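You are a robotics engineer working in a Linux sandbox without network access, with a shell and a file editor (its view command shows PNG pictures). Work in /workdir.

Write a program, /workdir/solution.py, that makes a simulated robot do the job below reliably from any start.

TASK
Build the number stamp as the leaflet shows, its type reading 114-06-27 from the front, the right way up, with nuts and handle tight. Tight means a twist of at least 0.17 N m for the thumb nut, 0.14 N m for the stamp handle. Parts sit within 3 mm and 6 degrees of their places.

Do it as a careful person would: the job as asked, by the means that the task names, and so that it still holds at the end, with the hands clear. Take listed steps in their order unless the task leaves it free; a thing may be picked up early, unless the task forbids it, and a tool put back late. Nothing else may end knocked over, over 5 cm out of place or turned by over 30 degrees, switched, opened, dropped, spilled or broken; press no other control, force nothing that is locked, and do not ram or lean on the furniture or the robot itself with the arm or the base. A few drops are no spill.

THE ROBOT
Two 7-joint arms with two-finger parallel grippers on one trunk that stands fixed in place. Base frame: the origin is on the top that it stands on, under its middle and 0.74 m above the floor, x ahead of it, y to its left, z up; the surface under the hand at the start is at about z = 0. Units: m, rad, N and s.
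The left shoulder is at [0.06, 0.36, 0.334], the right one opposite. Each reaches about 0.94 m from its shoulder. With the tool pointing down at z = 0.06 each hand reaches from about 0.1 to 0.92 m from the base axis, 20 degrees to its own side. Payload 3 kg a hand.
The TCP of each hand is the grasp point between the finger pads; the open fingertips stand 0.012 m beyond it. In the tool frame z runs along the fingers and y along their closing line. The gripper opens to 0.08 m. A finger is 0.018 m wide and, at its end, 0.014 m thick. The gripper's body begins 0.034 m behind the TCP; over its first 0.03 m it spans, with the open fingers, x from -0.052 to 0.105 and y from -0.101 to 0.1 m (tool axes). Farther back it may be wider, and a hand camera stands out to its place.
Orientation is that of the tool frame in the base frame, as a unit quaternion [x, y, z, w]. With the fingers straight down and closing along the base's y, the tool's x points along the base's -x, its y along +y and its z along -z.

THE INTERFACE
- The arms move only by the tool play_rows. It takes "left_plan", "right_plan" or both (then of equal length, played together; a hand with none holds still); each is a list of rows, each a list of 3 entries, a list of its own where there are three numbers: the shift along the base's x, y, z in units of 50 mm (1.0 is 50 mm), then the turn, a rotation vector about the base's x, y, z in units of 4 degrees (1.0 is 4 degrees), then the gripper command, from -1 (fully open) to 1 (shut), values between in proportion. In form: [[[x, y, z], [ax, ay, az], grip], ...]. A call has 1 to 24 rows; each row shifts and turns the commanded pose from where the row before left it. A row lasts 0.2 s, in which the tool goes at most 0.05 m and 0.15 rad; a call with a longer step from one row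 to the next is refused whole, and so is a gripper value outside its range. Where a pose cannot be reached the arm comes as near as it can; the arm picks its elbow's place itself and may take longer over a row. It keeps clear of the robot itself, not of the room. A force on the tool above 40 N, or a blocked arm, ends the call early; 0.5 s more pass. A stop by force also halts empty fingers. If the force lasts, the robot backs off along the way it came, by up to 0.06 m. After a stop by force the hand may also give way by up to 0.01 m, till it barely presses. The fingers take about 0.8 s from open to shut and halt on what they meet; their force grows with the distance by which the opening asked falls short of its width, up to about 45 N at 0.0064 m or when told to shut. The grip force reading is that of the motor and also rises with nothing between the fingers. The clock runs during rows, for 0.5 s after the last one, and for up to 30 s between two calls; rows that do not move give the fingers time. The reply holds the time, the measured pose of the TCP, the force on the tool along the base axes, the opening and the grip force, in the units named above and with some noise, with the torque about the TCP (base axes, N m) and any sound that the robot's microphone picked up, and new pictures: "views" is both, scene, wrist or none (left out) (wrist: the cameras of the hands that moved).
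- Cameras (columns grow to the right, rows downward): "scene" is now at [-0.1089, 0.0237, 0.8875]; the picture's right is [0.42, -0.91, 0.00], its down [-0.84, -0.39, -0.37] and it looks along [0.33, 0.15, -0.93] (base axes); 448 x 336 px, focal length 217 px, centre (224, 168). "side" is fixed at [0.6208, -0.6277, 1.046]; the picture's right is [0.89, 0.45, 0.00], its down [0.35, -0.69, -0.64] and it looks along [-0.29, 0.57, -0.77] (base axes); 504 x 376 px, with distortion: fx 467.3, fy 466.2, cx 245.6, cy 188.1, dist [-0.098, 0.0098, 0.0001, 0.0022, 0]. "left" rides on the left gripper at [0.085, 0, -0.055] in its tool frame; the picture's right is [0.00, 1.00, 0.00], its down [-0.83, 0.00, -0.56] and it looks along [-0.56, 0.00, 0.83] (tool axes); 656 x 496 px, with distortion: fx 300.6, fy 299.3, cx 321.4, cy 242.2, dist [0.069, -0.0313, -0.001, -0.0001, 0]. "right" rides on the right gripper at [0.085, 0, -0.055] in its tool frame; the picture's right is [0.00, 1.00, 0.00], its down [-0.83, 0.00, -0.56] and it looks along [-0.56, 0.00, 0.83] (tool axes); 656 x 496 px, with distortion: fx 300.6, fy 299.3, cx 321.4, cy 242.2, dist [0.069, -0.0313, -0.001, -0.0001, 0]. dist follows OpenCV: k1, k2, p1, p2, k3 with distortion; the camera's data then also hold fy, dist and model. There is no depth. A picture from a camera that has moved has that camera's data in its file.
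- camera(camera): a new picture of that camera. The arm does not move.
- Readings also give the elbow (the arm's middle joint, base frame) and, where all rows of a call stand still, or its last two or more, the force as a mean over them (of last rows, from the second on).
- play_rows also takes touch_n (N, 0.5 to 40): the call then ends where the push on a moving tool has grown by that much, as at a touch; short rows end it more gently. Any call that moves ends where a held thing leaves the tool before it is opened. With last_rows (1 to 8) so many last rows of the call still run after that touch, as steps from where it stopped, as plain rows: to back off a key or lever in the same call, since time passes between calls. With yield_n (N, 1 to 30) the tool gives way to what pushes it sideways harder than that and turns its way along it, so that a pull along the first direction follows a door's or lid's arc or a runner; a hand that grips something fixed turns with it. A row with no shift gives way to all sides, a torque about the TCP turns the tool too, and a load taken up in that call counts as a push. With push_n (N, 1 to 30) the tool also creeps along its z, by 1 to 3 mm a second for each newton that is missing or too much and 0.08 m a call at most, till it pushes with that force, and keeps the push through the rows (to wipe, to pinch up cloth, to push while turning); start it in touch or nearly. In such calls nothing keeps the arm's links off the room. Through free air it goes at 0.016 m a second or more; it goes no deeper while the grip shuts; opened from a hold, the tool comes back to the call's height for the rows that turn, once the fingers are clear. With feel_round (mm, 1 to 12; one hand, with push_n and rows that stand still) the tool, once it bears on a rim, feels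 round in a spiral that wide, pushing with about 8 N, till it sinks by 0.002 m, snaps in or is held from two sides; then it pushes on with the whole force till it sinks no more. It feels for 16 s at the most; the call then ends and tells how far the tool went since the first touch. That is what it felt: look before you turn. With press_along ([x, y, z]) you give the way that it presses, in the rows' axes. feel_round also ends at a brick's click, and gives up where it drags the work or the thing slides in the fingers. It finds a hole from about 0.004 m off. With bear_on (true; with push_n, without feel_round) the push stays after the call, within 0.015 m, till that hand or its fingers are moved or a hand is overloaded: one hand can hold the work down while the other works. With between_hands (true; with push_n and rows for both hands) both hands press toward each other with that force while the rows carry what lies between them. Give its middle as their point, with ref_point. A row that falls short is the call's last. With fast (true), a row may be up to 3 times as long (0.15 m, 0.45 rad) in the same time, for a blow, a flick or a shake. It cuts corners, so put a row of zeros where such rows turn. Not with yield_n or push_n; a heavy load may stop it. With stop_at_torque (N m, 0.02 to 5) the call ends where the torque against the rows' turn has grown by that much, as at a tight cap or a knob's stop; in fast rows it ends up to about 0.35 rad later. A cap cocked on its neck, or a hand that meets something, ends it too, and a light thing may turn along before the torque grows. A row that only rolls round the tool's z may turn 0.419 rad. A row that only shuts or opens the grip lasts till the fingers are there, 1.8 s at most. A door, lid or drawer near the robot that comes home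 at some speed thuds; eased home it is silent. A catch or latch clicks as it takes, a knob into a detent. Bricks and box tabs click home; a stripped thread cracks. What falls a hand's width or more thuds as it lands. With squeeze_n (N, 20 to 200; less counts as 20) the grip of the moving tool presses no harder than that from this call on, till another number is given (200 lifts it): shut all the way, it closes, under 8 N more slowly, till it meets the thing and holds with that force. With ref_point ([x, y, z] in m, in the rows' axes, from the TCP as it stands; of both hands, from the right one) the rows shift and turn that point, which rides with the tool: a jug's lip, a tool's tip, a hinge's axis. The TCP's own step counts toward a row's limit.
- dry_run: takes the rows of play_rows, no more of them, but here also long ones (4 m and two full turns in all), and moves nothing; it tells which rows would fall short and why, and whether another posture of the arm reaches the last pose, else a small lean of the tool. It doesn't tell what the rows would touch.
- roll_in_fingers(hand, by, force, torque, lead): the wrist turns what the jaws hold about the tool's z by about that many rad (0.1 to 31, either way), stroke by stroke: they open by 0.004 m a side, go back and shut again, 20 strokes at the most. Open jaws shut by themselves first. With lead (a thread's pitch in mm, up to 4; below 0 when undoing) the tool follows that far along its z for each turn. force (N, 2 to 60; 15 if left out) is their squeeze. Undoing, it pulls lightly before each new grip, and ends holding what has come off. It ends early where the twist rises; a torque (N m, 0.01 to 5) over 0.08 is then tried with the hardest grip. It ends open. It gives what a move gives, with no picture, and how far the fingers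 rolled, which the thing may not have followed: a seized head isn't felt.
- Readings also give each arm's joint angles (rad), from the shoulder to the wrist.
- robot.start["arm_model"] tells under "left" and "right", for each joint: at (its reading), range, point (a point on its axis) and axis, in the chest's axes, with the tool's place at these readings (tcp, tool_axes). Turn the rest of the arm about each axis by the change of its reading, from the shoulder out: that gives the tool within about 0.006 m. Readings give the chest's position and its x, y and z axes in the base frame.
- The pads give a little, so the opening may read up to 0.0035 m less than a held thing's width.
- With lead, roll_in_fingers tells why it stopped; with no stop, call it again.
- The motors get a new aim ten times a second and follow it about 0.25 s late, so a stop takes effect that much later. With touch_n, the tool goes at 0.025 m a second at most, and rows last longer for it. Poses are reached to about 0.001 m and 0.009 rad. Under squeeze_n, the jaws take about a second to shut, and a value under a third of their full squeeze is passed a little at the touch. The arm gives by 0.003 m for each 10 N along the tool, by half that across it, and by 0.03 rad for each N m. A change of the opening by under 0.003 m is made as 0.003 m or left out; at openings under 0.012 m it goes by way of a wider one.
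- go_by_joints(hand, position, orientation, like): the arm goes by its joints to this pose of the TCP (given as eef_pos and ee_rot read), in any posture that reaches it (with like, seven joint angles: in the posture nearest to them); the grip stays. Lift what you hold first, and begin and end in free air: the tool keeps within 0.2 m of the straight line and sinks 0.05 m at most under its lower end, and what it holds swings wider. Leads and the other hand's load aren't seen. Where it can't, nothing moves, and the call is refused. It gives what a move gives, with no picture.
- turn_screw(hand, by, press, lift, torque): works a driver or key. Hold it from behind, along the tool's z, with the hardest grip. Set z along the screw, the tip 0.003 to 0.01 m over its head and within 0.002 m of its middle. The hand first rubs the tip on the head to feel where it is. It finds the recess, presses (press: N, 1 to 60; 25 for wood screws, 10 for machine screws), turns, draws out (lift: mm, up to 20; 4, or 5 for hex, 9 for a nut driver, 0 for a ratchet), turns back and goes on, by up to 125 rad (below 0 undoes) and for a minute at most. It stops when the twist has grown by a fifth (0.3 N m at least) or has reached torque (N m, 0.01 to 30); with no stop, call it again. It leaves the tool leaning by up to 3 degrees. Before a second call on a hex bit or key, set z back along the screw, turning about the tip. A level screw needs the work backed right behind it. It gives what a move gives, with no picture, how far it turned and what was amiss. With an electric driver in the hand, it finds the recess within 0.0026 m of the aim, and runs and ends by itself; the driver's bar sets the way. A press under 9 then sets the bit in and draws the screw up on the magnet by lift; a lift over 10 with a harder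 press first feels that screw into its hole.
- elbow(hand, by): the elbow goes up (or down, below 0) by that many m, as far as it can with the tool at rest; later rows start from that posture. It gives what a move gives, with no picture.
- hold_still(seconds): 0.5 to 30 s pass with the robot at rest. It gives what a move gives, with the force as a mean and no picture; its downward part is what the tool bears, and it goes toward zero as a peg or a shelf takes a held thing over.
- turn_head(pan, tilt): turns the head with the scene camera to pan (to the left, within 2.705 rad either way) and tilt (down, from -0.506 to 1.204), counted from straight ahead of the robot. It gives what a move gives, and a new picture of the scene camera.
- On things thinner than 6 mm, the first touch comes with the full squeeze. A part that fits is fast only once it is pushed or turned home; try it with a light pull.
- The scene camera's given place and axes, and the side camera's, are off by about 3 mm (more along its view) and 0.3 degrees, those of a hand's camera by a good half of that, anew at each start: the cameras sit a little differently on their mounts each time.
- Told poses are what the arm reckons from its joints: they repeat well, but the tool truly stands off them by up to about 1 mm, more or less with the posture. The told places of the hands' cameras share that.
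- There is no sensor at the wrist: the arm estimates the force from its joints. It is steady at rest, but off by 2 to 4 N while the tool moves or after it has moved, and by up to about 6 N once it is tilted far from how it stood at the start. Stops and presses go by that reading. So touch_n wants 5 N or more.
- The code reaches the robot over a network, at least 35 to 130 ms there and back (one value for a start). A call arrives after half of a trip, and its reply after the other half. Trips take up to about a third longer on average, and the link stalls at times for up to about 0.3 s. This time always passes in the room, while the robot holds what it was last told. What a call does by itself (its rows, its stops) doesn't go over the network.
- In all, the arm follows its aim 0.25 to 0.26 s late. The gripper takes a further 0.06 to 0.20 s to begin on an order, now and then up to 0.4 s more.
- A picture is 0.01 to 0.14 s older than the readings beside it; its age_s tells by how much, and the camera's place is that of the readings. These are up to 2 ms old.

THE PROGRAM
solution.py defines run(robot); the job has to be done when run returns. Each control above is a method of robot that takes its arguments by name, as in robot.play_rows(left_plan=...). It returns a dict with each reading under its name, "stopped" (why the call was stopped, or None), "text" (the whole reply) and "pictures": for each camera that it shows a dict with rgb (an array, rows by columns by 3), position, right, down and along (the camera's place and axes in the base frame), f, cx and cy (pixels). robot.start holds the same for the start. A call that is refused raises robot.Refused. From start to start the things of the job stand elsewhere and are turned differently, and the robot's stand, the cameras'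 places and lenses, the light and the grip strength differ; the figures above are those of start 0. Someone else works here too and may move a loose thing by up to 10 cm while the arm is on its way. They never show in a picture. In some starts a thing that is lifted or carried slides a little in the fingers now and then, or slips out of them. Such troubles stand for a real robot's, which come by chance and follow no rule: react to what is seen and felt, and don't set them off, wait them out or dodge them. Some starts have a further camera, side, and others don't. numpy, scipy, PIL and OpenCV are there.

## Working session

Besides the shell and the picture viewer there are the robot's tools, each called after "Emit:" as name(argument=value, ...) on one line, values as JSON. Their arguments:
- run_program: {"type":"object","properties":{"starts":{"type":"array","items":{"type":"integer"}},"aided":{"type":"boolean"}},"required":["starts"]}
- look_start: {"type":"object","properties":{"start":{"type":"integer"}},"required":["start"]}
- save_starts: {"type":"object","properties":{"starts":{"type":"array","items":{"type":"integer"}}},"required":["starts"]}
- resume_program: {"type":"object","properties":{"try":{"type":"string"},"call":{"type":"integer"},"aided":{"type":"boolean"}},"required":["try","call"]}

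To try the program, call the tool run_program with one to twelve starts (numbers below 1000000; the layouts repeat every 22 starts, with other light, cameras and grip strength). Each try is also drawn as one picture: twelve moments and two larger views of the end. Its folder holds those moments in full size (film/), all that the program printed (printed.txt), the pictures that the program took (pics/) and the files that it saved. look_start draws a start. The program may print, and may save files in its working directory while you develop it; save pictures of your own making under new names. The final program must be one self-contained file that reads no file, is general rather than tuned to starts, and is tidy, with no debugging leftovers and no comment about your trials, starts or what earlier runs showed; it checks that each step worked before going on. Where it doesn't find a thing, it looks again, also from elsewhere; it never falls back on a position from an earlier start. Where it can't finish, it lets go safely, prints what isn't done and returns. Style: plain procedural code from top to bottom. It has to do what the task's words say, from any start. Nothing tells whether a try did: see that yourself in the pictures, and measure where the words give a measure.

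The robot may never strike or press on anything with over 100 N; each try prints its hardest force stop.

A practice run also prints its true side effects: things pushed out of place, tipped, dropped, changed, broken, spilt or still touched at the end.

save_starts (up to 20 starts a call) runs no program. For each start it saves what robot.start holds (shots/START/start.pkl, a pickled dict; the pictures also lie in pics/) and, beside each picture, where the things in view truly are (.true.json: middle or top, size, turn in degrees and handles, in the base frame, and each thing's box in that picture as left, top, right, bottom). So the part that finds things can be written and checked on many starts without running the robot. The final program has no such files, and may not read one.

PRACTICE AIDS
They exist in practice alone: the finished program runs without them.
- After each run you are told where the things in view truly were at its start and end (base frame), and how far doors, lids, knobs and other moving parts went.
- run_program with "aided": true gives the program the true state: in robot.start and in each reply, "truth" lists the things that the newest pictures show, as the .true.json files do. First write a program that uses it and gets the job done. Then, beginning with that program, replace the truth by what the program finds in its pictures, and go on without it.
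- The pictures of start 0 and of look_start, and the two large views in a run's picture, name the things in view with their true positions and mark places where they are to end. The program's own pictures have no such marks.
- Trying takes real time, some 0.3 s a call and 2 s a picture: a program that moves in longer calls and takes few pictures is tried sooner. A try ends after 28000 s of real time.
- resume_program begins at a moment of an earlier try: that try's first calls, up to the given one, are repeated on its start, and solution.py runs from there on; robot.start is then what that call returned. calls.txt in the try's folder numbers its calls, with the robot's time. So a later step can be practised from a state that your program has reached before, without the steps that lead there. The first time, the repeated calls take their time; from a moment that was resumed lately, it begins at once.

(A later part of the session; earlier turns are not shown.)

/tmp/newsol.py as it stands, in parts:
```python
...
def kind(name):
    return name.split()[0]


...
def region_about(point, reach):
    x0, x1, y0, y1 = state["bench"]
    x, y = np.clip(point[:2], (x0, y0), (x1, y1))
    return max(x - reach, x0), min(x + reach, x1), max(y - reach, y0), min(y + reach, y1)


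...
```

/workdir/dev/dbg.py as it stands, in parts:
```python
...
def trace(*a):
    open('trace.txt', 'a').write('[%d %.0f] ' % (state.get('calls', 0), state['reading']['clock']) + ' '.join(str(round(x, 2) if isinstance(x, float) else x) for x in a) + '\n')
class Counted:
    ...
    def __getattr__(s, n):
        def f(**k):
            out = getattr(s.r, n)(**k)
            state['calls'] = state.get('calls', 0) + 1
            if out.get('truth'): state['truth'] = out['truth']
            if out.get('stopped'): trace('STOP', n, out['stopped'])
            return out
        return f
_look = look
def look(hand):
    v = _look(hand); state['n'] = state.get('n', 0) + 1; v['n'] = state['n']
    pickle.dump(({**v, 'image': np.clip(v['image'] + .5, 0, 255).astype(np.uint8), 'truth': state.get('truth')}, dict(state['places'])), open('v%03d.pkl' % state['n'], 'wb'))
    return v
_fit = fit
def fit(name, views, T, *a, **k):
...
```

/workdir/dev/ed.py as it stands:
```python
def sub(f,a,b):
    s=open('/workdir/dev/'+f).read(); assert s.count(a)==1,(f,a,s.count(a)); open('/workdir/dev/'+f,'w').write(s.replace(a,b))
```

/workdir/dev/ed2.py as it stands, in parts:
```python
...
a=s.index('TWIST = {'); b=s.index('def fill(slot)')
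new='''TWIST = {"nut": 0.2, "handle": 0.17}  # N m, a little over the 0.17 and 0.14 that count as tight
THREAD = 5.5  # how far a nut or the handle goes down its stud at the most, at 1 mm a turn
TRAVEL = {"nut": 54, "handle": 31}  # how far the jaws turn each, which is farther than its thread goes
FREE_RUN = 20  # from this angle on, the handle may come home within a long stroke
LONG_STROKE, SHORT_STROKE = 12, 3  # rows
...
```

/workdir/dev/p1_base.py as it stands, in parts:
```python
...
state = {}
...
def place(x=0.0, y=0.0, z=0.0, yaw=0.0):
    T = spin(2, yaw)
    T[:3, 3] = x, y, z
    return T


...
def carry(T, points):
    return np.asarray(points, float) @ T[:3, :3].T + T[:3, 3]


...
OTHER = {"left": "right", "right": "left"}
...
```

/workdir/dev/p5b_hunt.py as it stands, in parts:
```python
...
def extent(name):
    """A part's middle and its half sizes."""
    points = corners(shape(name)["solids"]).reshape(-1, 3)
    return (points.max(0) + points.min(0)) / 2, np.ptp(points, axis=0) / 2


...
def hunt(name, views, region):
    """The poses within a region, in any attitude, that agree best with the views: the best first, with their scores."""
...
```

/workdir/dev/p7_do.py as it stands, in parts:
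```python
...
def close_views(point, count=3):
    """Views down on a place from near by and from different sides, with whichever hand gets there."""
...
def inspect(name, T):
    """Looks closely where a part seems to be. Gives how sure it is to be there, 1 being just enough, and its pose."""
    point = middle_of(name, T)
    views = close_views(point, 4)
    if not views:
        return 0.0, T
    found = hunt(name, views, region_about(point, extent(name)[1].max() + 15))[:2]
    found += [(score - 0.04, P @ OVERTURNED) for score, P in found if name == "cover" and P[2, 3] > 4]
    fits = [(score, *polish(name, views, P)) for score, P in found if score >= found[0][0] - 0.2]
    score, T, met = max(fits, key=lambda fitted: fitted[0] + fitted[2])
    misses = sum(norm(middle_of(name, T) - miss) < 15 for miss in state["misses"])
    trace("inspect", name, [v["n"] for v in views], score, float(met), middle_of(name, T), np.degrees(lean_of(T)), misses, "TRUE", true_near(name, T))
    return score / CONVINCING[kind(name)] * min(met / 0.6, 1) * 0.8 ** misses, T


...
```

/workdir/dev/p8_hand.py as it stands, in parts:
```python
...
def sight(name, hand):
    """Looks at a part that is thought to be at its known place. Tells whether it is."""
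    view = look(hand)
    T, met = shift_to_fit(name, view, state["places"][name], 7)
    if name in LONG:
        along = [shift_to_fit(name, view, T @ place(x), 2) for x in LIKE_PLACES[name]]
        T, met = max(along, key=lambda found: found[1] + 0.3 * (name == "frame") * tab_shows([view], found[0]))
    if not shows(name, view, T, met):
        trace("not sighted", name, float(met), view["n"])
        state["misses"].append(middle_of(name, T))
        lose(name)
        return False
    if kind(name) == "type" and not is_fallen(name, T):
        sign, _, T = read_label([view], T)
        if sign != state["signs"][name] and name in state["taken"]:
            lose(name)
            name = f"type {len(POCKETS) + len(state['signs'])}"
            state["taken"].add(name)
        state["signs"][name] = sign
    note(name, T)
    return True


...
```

```bash
cd /workdir/dev; cat p1_base.py p2_motion.py; cat final.py mk.sh
```

```text
"""Builds the number stamp: frame into the jig, nine type, cover, two thumb nuts, handle.

Lengths are in mm and angles in rad. A pose is a 4 x 4 matrix; a box is the matrix that maps the
cube from -1 to 1 onto it. A part's x runs along its length and its -y points to its front.
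"""
import functools
import itertools

import cv2
import numpy as np
from numpy.linalg import inv, norm
from scipy.interpolate import CubicSpline
from scipy.sparse.csgraph import dijkstra
from scipy.spatial.transform import Rotation

state = {}


# ---------------------------------------------------------------- geometry

def spin(axis, angles):
    c, s = np.cos(angles), np.sin(angles)
    i, j = (axis + 1) % 3, (axis + 2) % 3
    M = np.zeros(np.shape(angles) + (4, 4)) + np.eye(4)
    M[..., i, i] = M[..., j, j] = c
    M[..., j, i], M[..., i, j] = s, -s
    return M


def place(x=0.0, y=0.0, z=0.0, yaw=0.0):
    T = spin(2, yaw)
    T[:3, 3] = x, y, z
    return T


def nudge(step):
    """The pose made of a shift and a rotation vector, or such poses for many steps."""
    T = spin(2, 0 * step[..., 0])
    T[..., :3, 3] = step[..., :3]
    T[..., :3, :3] = Rotation.from_rotvec(step[..., 3:].reshape(-1, 3)).as_matrix().reshape(T[..., :3, :3].shape)
    return T


def difference(start, goal):
    """The shift and the rotation vector, in base axes, that lead from one pose to another."""
    turn = Rotation.from_matrix(goal[:3, :3] @ start[:3, :3].T).as_rotvec()
    return goal[:3, 3] - start[:3, 3], turn


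def carry(T, points):
    return np.asarray(points, float) @ T[:3, :3].T + T[:3, 3]


def yaw_of(T):
    return np.arctan2(T[1, 0], T[0, 0])


def lean_of(T):
    return np.arccos(np.clip(T[2, 2], -1, 1))


def raised(T, height):
    return place(z=height) @ T


def boxes(*spans):
    """Boxes from spans given as x0, x1, y0, y1, z0, z1."""
    ends = np.array(spans, float).reshape(-1, 3, 2)
    M = np.zeros((len(ends), 4, 4)) + np.eye(4)
    M[:, :3, 3] = ends.mean(2)
    M[:, [0, 1, 2], [0, 1, 2]] = np.abs(np.diff(ends)[..., 0]) / 2
    return M


def corners(solids):
    cube = np.array(list(itertools.product((-1, 1), (-1, 1), (-1, 1), (1,))), float)
    return (cube @ np.swapaxes(solids, -1, -2))[..., :3]


def lowest(solids):
    return (solids[..., 2, 3] - np.abs(solids[..., 2, :3]).sum(-1)).min(-1)


def point_gap(points, solids):
    """Each point's distance from the nearest box."""
    gap = np.full(points.shape[:-1], np.inf)
    for solid in solids:
        half = norm(solid[:3, :3], axis=0)
        outside = np.maximum(np.abs((points - solid[:3, 3]) @ (solid[:3, :3] / half)) - half, 0)
        gap = np.minimum(gap, norm(outside, axis=-1))
    return gap


def box_gap(moving, solids, enough=30.0):
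    """For each set of moving boxes, its least separation from the fixed boxes, up to enough."""
    flat = moving.reshape(-1, 4, 4)
    gap = np.full(len(flat), enough)
    reach = norm(flat[:, :3, :3], axis=(1, 2))
    for solid in solids:
        near = point_gap(flat[:, :3, 3], [solid]) < reach + enough
        if not near.any():
            continue
        A = np.swapaxes(flat[near, :3, :3], 1, 2)
        B = np.broadcast_to(solid[:3, :3].T, A.shape)
        axes = np.concatenate([A, B, np.cross(A[:, :, None], B[:, None] + 1e-6).reshape(-1, 9, 3)], 1)
        axes = axes / (norm(axes, axis=2, keepdims=True) + 1e-12)
        apart = np.abs(axes @ (flat[near, :3, 3] - solid[:3, 3])[..., None])[..., 0]
        apart -= np.abs(axes @ np.swapaxes(np.concatenate([A, B], 1), 1, 2)).sum(2)
        gap[near] = np.minimum(gap[near], apart.max(1))
    return gap.reshape(moving.shape[:-2]).min(-1)


# ---------------------------------------------------------------- the arms

OTHER = {"left": "right", "right": "left"}
MIRROR = {"left": -1.0, "right": 1.0}
JOINT_MIN = np.array([-2.862, -1.728, -2.862, 0.105, -2.862, -0.576, -3.648])
JOINT_MAX = np.array([2.862, 1.728, 2.862, 3.037, 2.862, 3.124, 2.077])
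PARKED = np.array([0.0, -0.9, 0.0, 1.9, 0.0, 1.7, -0.3])
UPPER_ARM, ELBOW, FOREARM, WRIST, TOOL = 316.0, 82.5, 384.0, 88.0, 207.0
FINGERTIP = 12.0
DOWN = spin(1, np.pi)
BALLS = np.array([  # link, x, y, z, radius
    (0, 0, -75, 0, 56), (0, 0, -25, -40, 60), (0, 0, 0, -110, 60), (0, 0, 0, -170, 60),
    (1, 0, 30, 0, 56), (1, 0, 80, 0, 56), (1, 0, 20, 60, 60), (1, 0, 0, 120, 60), (1, 0, 0, 170, 60),
    (2, 0, 0, -80, 60), (2, 80, 45, 0, 62), (3, 0, -45, 0, 62), (3, -80, 0, 80, 60),
    (4, 0, 0, -220, 60), (4, 0, 50, -180, 45), (4, 0, 80, -130, 35), (4, 0, 90, -80, 35),
    (4, 0, 30, 0, 55), (4, 0, 82, 0, 50), (5, 0, -9, 0, 50), (5, -85, 0, -35, 47), (5, -85, 0, 5, 47),
    (6, 0, 0, -137, 47), (6, 0, 0, -75, 45), (6, 0, 65, -105, 36), (6, 0, -65, -105, 36),
    (6, 0, 75, -60, 30), (6, 0, -75, -60, 30), (6, 82, 0, -60, 30), (6, 0, 38, -10, 22), (6, 0, -38, -10, 22)])
LINK, RADIUS = BALLS[:, 0], BALLS[:, 4]
MAST = np.array([(0, 0, 35, 55), (0, 0, 95, 45), (-60, 0, 110, 35), (25, 0, 110, 32)]
                + [(20 - 0.21 * z, 0, z, 24) for z in range(150, 900, 40)])


def shoulder(hand):
    return np.array([60.0, -360.0 * MIRROR[hand], 334.0])


def link_poses(hand, Q):
    """The poses of the seven links for each row of joint angles; the last one is the tool's."""
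    Q = np.atleast_2d(Q)
    steps = [shoulder(hand), (0, 0, 0), (0, 0, UPPER_ARM), (ELBOW, 0, 0), (-ELBOW, 0, FOREARM), (0, 0, 0),
             (-WRIST, 0, TOOL)]
    T, chain = np.eye(4), []
    for k, step in enumerate(steps):
        T = T @ place(*step) @ (spin(1, Q[:, k]) if k % 2 else spin(2, MIRROR[hand] * Q[:, k]))
        chain.append(T)
    return np.stack(chain, 1)


def postures(hand, T):
    """All joint angles that put the tool at a pose, sampled over the last joint's range."""
    s = MIRROR[hand]
    q7 = np.linspace(JOINT_MIN[6], JOINT_MAX[6], 160)
    wrist = T @ spin(2, -s * q7) @ place(WRIST, 0, -TOOL)
    reach = np.einsum("nji,nj->ni", wrist[:, :3, :3], wrist[:, :3, 3] - shoulder(hand))
    upper, fore = np.hypot(UPPER_ARM, ELBOW), np.hypot(FOREARM, ELBOW)
    with np.errstate(invalid="ignore"):
        q4 = np.arccos(((reach ** 2).sum(1) - upper ** 2 - fore ** 2) / (2 * upper * fore))
        q4 += np.arctan2(ELBOW, UPPER_ARM) + np.arctan2(ELBOW, FOREARM)
        seen = spin(1, -q4)[:, :3, :3] @ [ELBOW, 0, UPPER_ARM] + [-ELBOW, 0, FOREARM]
        spread = np.arccos(seen[:, 2] / np.hypot(reach[:, 0], reach[:, 2]))
    found = []
    for bend, flip in itertools.product((1, -1), (1, -1)):
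        q6 = (bend * spread - np.arctan2(reach[:, 0], reach[:, 2]) + 1.5) % (2 * np.pi) - 1.5
        w = np.einsum("nij,nj->ni", spin(1, q6)[:, :3, :3], reach) * np.sign(seen[:, :1])
        q5 = np.arctan2(-w[:, 1], w[:, 0])
        R = wrist @ spin(1, -q6) @ spin(2, -q5) @ spin(1, -q4)
        q1 = np.arctan2(flip * R[:, 1, 2], flip * R[:, 0, 2])
        q2 = flip * np.arccos(np.clip(R[:, 2, 2], -1, 1))
        q3 = np.arctan2(flip * R[:, 2, 1], -flip * R[:, 2, 0])
        found.append(np.stack([s * q1, q2, s * q3, q4, s * q5, q6, q7], 1))
    Q = np.concatenate(found)
    return Q[np.all((Q > JOINT_MIN + 0.02) & (Q < JOINT_MAX - 0.02), axis=1)]


def ball_centres(links):
    own = links[:, LINK]
    return np.einsum("nkij,kj->nki", own[..., :3, :3], BALLS[:, 1:4]) + own[..., :3, 3]


def foot_balls(hand):
    x, y, _ = shoulder(hand)
    return np.array([(x, y, 50, 80), (x - 90, y, 50, 75)])


def arm_balls(hand, q):
    return np.vstack([np.c_[ball_centres(link_poses(hand, q))[0], RADIUS], foot_balls(hand)])


def ball_gap(centres, radii, others):
    gaps = norm(centres[:, :, None] - others[..., None, :, :3], axis=3) - radii[:, None] - others[..., None, :, 3]
    return gaps.min((1, 2))


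def arm_room(hand, Q, solids, other_q=PARKED):
    """By how much each posture exceeds the distances to keep from the robot, the bench and the boxes."""
    centres = ball_centres(link_poses(hand, Q))
    outer, inner, arm = LINK >= 4, LINK <= 1, (LINK >= 2) & (BALLS[:, 3] < -100) | (LINK >= 2) & (LINK <= 5)
    own = np.concatenate([centres[:, inner], np.broadcast_to(RADIUS[inner, None], (len(centres), inner.sum(), 1))], 2)
    return np.min([
        ball_gap(centres[:, ~inner], RADIUS[~inner], arm_balls(OTHER[hand], other_q)) - 42,
        ball_gap(centres[:, ~inner], RADIUS[~inner], MAST) - 20,
        ball_gap(centres[:, outer], RADIUS[outer], own) - 44,
        ball_gap(centres[:, outer], RADIUS[outer], foot_balls(hand)) - 15,
        (np.minimum(point_gap(centres[:, arm], solids), centres[:, arm, 2]) - RADIUS[arm]).min(1) - 15], axis=0)


def finger_boxes(opening, stroke=0.0, margin=0.0):
    """The room that the fingers take from an opening on to one that is wider by the stroke."""
    return boxes(*[(-width - margin, width + margin, s * opening / 2, s * ((opening + stroke) / 2 + thickness + margin), z0, z1)
                   for s in (1, -1)
                   for width, thickness, z0, z1 in ((9, 15, -7, FINGERTIP), (10.5, 22, -17, -7), (12, 28, -34, -17))])


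BODY = boxes((-26, 26, -102, 102, -130, -34), (-53, 45, -45, 45, -130, -43), (45, 107, -22, 22, -95, -46))


# ---------------------------------------------------------------- moving

ROLL_STEP = 0.4  # how far the tool rolls about its axis in a row
LOOSE_TOP = 50.0  # whatever lies on the bench is lower than this
ROOM = boxes((670, 900, -1200, 1200, -100, 1200), (-300, 900, 800, 1200, 0, 290), (-300, 900, -1200, -800, 0, 290))
UNSEEN_LEAFLET = boxes((360, 720, -700, 700, 0, 272))


def call(name, **arguments):
    """Calls the robot and keeps its reply. A part that has left the fingers is noted as missing there."""
    reading = state["reading"] = getattr(state["robot"], name)(**arguments)
    for hand, (part, in_hand) in list(state["held"].items()):
        if opening(hand) < 2 or "held thing" in (reading["stopped"] or ""):
            trace("LOST", part, opening(hand), tool_pose(hand)[:3, 3])
            state["missing"][part] = tool_pose(hand) @ in_hand
            del state["held"][hand]
    return reading


def tool_pose(hand):
    T = place(*1000 * np.array(state["reading"][hand + "_eef_pos"]))
    T[:3, :3] = Rotation.from_quat(state["reading"][hand + "_ee_rot"]).as_matrix()
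    return T


def joints(hand):
    return np.array(state["reading"][hand + "_joint angles"], float)


def opening(hand):
    return 1000 * state["reading"][hand + "_opening"]


def rows_to(hand, goal, pace):
    shift, turn = difference(tool_pose(hand), goal)
    count = int(max(1, np.ceil(norm(shift) / pace), np.ceil(norm(turn) / 0.12)))
    return [[list(shift / count / 50), list(np.degrees(turn) / count / 4), state["grip"][hand]]] * count


def glide(hand, goal, pace=20.0, **options):
    """Moves the tool straight to a pose, by pace mm a row. Tells whether nothing stopped it."""
    rows = rows_to(hand, goal, pace)
    for first in range(0, len(rows), 24):
        if call("play_rows", **{hand + "_plan": rows[first:first + 24]}, **options)["stopped"]:
            return False
    return True


def in_reach(hand, rows):
    return "fall short" not in state["robot"].dry_run(**{hand + "_plan": rows[:24]})["text"]


def stand(hand, count, **options):
    return call("play_rows", **{hand + "_plan": [[[0, 0, 0], [0, 0, 0], state["grip"][hand]]] * count}, **options)


def set_jaws(hand, width, **options):
    state["grip"][hand] = float(np.clip(1 - width / 40, -1, 1))
    stand(hand, 2, **options)


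def obstacles(*left_out):
    solids = [ROOM] if "leaflet" in state["places"] else [ROOM, UNSEEN_LEAFLET]
    solids += [T @ shape(name)["solids"] for name, T in state["places"].items() if name not in left_out]
    return np.concatenate(solids)


def tool_solids(hand):
    solids = [BODY, finger_boxes(opening(hand))]
    if hand in state["held"]:
        name, in_hand = state["held"][hand]
        solids.append(in_hand @ shape(name)["solids"])
    return np.concatenate(solids)


def roomy_postures(hand, T, solids):
    """The postures at a pose that keep their distances, and what each costs."""
    Q = postures(hand, T)
    elbow = link_poses(hand, Q)[:, 3]
    cramped = np.maximum(0.45 - np.minimum(Q - JOINT_MIN, JOINT_MAX - Q), 0)
    cost = (np.abs(elbow[:, 2, 1]) + 5 * (cramped ** 2).sum(1) + 0.1 * np.abs(Q[:, 2])
            + 0.5 * np.maximum(np.abs(Q[:, 4]) - 1.6, 0) + (650 - elbow[:, 2, 3]) / 400)
    order = np.argsort(cost)[:90:2]
    Q, cost = Q[order], cost[order]
    room = arm_room(hand, Q, solids) if len(Q) else cost
    return Q[room > -8], (cost + 0.03 * np.maximum(25 - room, 0) + 0.15 * np.maximum(6 - room, 0))[room > -8]


def postures_along(hand, poses, solids):
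    """The roomy postures at the first pose from which the arm can go on through the others, with their costs."""
    Q, cost = roomy_postures(hand, poses[0], solids)
    if len(Q) and len(poses) > 1:
        onward, onward_cost = postures_along(hand, poses[1:], solids)
        apart = np.abs(Q[:, None] - onward).max(2)
        cost = (cost + np.where(apart < 0.7, onward_cost + apart, np.inf).min(1, initial=np.inf)) / 2
    return Q[cost < np.inf], cost[cost < np.inf]


def stroke_rows(hand, Q, way, solids):
    """From each posture, by how many rows the tool can roll about its axis while all joints share the motion."""
    path = [np.atleast_2d(Q)]
    for _ in range(12):
        links = link_poses(hand, path[-1])
        axes = np.where(np.arange(7)[:, None] % 2, links[..., :3, 1], MIRROR[hand] * links[..., :3, 2])
        motions = np.concatenate([axes, np.cross(axes, links[:, 6:, :3, 3] - links[..., :3, 3]) / 1000], 2)
        path.append(path[-1] + way * ROLL_STEP * (links[:, 6:, :3, 2] @ np.linalg.pinv(motions)[:, :3])[:, 0])
    path = np.array(path)
    spare = np.minimum(path - JOINT_MIN, JOINT_MAX - path)
    room = arm_room(hand, path.reshape(-1, 7), solids).reshape(len(path), -1)
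    free = (spare > np.minimum([0.17] * 6 + [0.3], spare[0] - 0.002)).all(2) & (room > np.minimum(-8, room[0] - 1))
    return np.cumprod(free[1:], 0).sum(0)


def detour(Q, q):
    """What it costs to go from one posture to another."""
    return ((Q - q) ** 2) @ [0.06, 0.06, 0.06, 0.06, 0.1, 0.1, 0.01]


def clearances(hand, Q, solids):
    """For each posture, what is spare over the bench, beside the boxes, from the robot, for the arm and in a long part's tilt."""
    tools, carried = link_poses(hand, Q)[:, 6], tool_solids(hand)
    moving = tools[:, None] @ carried
    robot = np.vstack([MAST, arm_balls(OTHER[hand], joints(OTHER[hand])), arm_balls(hand, PARKED)[[2, 3, -2, -1]]])
    robot_seen = np.einsum("nij,kj->nki", inv(tools)[:, :3], np.c_[robot[:, :3], np.ones(len(robot))])
    name, in_hand = state["held"].get(hand, (None, np.eye(4)))
    return np.array([lowest(moving) - LOOSE_TOP - 8, box_gap(moving, solids) - 15,
                     (point_gap(robot_seen, carried) - robot[:, 3]).min(1) - 15,
                     arm_room(hand, Q, solids, joints(OTHER[hand])),
                     ((tools @ in_hand)[:, 2, 2] - 0.93) * 200 * (name in ("frame", "cover"))])


def leg_is_free(hand, q0, q1, solids):
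    """Whether the straight way through joint space keeps as clear of everything as its ends do."""
    Q = np.linspace(q0, q1, 4 + int(np.abs(q1 - q0).max() / 0.04))
    points = link_poses(hand, Q)[:, 6, :3, 3]
    if norm(points - np.linspace(points[0], points[-1], len(Q)), axis=1).max() > 170:
        return False
    if points[:, 2].min() < min(points[0, 2], points[-1, 2]) - 35:
        return False
    return all(room.min() >= min(0, room[0] - 3, room[-1] - 3) for room in clearances(hand, Q, solids))


def waypoints(hand, start, goal, solids):
    """Postures through which a route might lead: above its ends, in the open and scattered between."""
    found = [[swing, -0.3, 0, 2.25, 0, 1.19, start[6] + share * (goal[6] - start[6])]
             for swing, share in itertools.product((-0.5, 0.2, 0.8), (0, 0.5, 1))]
    for q in (start, goal):
        T = link_poses(hand, q)[0, 6]
        for shift in ((0, 0, 40), (0, 0, 100), (0, 0, 180), (60, 0, 60), (80, 0, 150), (-60, 0, 150)):
            Q = postures(hand, place(*shift) @ T)
            found += list(Q[np.argsort(norm(Q - q, axis=1))[:1]])
    T = link_poses(hand, start)[0, 6]
    shift, turn = difference(T, link_poses(hand, goal)[0, 6])
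    for share, way_round in itertools.product((0.25, 0.5, 0.75), (turn, turn - 2 * np.pi * turn / (norm(turn) + 1e-9))):
        Q = postures(hand, place(*T[:3, 3] + share * shift) @ nudge(np.r_[0, 0, 20, share * way_round]) @ place(*-T[:3, 3]) @ T)
        found += list(Q[np.argsort(norm(Q - start - share * (goal - start), axis=1))[:1]])
    chance = np.random.default_rng(0)
    scattered = start + chance.uniform(0, 1, (400, 1)) * (goal - start) + chance.normal(0, 0.3, (400, 7))
    scattered = np.clip(scattered, JOINT_MIN + 0.1, JOINT_MAX - 0.1)
    Q = np.vstack([found, scattered[link_poses(hand, scattered)[:, 6, 2, 3] > 130]])
    return Q[clearances(hand, Q, solids).min(0) > -4][:70]


def free_route(hand, goal, barred):
    """The shortest chain of free legs to a posture, leaving out the legs that are barred, or None."""
    start, solids = joints(hand), obstacles()
    if not barred and leg_is_free(hand, start, goal, solids):
        return [goal]
    nodes = np.vstack([start, goal, waypoints(hand, start, goal, solids)])
    heights = link_poses(hand, nodes)[:, 6, 2, 3] / 1000
    lengths = np.abs(nodes[:, None] - nodes).max(2) + 0.5 + heights + heights[:, None]
    for a, b in barred:
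        lengths[np.ix_(norm(nodes - a, axis=1) < 0.15, norm(nodes - b, axis=1) < 0.15)] = np.inf
    free = set()
    for _ in range(400):
        before, route = dijkstra(lengths, indices=0, return_predecessors=True)[1], [1]
        if before[1] < 0:
            break
        while route[0]:
            route.insert(0, before[route[0]])
        for leg in zip(route, route[1:]):
            if leg not in free and not leg_is_free(hand, *nodes[list(leg)], solids):
                lengths[leg] = np.inf
                break
            free.add(leg)
        else:
            return nodes[route[1:]]
    return None


def swing(hand, q, halvings=4):
    """Goes one leg by the joints. What the robot refuses is gone in halves, and a short rest by rows."""
    T = link_poses(hand, q)[0, 6]
    try:
        return not call("go_by_joints", hand=hand, position=list(T[:3, 3] / 1000), like=list(q),
                        orientation=list(Rotation.from_matrix(T[:3, :3]).as_quat()))["stopped"]
    except state["robot"].Refused:
        trace("refused", hand, joints(hand).round(2), q.round(2), tool_pose(hand)[:3, 3].round(), T[:3, 3].round())
        if np.abs(q - joints(hand)).max() > 0.5:
            return halvings > 0 and swing(hand, (joints(hand) + q) / 2, halvings - 1) and swing(hand, q, halvings - 1)
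    return in_reach(hand, rows_to(hand, T, 20)) and glide(hand, T) and np.abs(q - joints(hand)).max() < 0.5


def travel(hand, goal):
    """Takes the arm to these joint angles round all that is known. Tells whether it got there."""
    if goal is not PARKED and state["parked"][OTHER[hand]] is False:
        park(OTHER[hand])
    state["parked"][hand] = False
    barred = []
    for _ in range(3):
        route = free_route(hand, goal, barred)
        if route is None:
            trace("no route", hand, joints(hand).round(2), goal.round(2))
            return False
        for q in route:
            if not swing(hand, q):
                barred.append((joints(hand), q))
                break
        else:
            return True
        if state["reading"]["stopped"]:
            break
    return False


def go_to(hand, T):
    Q, cost = roomy_postures(hand, T, obstacles())
    if not len(Q) or box_gap(T @ tool_solids(hand), obstacles()) < 15:
        return False
    return travel(hand, Q[np.argmin(cost + detour(Q, joints(hand)) / 2)])


def rise(hand, height=LOOSE_TOP + 14):
    """Lifts the tool straight up till it and what it holds are above this height and clear of all else."""
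    T = tool_pose(hand)
    lifts = np.arange(0.0, 130, 5)
    moving = np.array([raised(T, lift) for lift in lifts])[:, None] @ tool_solids(hand)
    clear = (lowest(moving) >= height) & (box_gap(moving, obstacles()) >= 12)
    if not clear[0]:
        glide(hand, raised(T, lifts[clear.argmax()] if clear.any() else 80), 15.0)


def park(hand):
    rise(hand)
    state["parked"][hand] = travel(hand, PARKED)
"""Builds the plain program from the dev files: drops the debugging lines."""
import re, subprocess, sys
files='p1_base p2_motion p3_vision p4_parts p5_find p5b_hunt p6_plan p7_do p8_hand p9_job'.split()
src=''.join(open(f'/workdir/dev/{f}.py').read() for f in files)
drop=re.compile(r'\s*(trace|tell|st|checkpoint|held_truth|begin)\(|.* and trace\(')
out='\n'.join(l for l in src.split('\n') if not drop.match(l))
out=out.replace('state["mount"][hand], met = camera_mount(views)','state["mount"][hand], _ = camera_mount(views)')
out=out.replace('T, met = fit(name, [view], raised(home, 3)','T, _ = fit(name, [view], raised(home, 3)')
compile(out,'s','exec')
open('/workdir/solution.py','w').write(out)
subprocess.run(['python','/workdir/dev/chk.py','u'])
cd /workdir/dev; cat p1_base.py p2_motion.py p3_vision.py p4_parts.py p5_find.py p5b_hunt.py p6_plan.py p7_do.py p8_hand.py "$@" > ../solution.py; python chk.py
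```

```bash
cd /workdir/dev; python - <<'E'
from ed import sub
sub('p5b_hunt.py','''    found = []
    for score, P in zip(scores, poses[:, 0]):
        if all((np.abs(carry(inv(T), P[:3, 3]) - middle) > np.maximum(1.6 * half, 24)).any() for _, T in found):
            found.append((float(score), P @ place(*-middle)))
''','''    found, fellows = [], [carry(T, middle) for other, T in state["places"].items() if other != name and kind(other) == kind(name)]
    for score, P in zip(scores, poses[:, 0]):
        if (all((np.abs(carry(inv(T), P[:3, 3]) - middle) > np.maximum(1.6 * half, 24)).any() for _, T in found)
                and all(norm(P[:3, 3] - fellow) > 8 for fellow in fellows)):
            found.append((float(score), P @ place(*-middle)))
''')
sub('p8_hand.py','''    state["taken"].add(name)
    del state["places"][name]
    return True
''','''    state["taken"].add(name)
    state["misses"].clear()
    del state["places"][name]
    return True
''')
sub('p7_do.py','''    views = close_views(point, 4)
    if not views:
        return 0.0, T
    found = hunt(name, views, region_about(point, extent(name)[1].max() + 15))[:2]
''','''    views = close_views(point, 4)
    found = hunt(name, views, region_about(point, extent(name)[1].max() + 15))[:2] if views else []
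    if not found:
        return 0.0, T
''')
sub('dbg.py','''            if out.get('stopped'): trace('STOP', n, out['stopped'])
''','''            if out.get('stopped'): trace('STOP', n, out['stopped'])
            if 'stops so far' in out['text']:
                line = [l for l in out['text'].split('\\n') if 'stops so far' in l][0]
                if line != state.get('stopline'):
                    import traceback
                    state['stopline'] = line
                    trace('FORCESTOP', n, line, [f.name for f in traceback.extract_stack()[-8:-1]], {a: (len(b), b[0]) if a.endswith('plan') else b for a, b in k.items()}, [(h, out[h + '_eef_pos'], out[h + '_contact_force'], out[h + '_opening']) for h in OTHER])
''')
E
grep -n "FORCESTOP" dbg.py | cut -c1-80; cat tr.sh; sh mk.sh p9_job.py dbg.py; df -h /workdir | tail -1
```

```text
20:                    trace('FORCESTOP', n, line, [f.name for f in traceback.ex
d=${1:-$(ls -dt /workdir/runs/* | head -1)}; case $d in /*) ;; *) d=/workdir/runs/$d;; esac; echo $d
grep -v -e 'STOP play_rows stopped in row.*changed by as much' -e 'travel True' -e '] refused' -e '] mount' -e '] colour' -e '] find' -e '] type' $d/trace.txt | sed -e 's/left joints allow[^/]*//; s/right joints allow[^/]*//; s/the force on the tool changed by as much as was asked.*/TOUCH/; s/  */ /g; s/\[ /[/g; s/ \]/]/g'
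/dev/vda        252G   29G   54G  35% /
```

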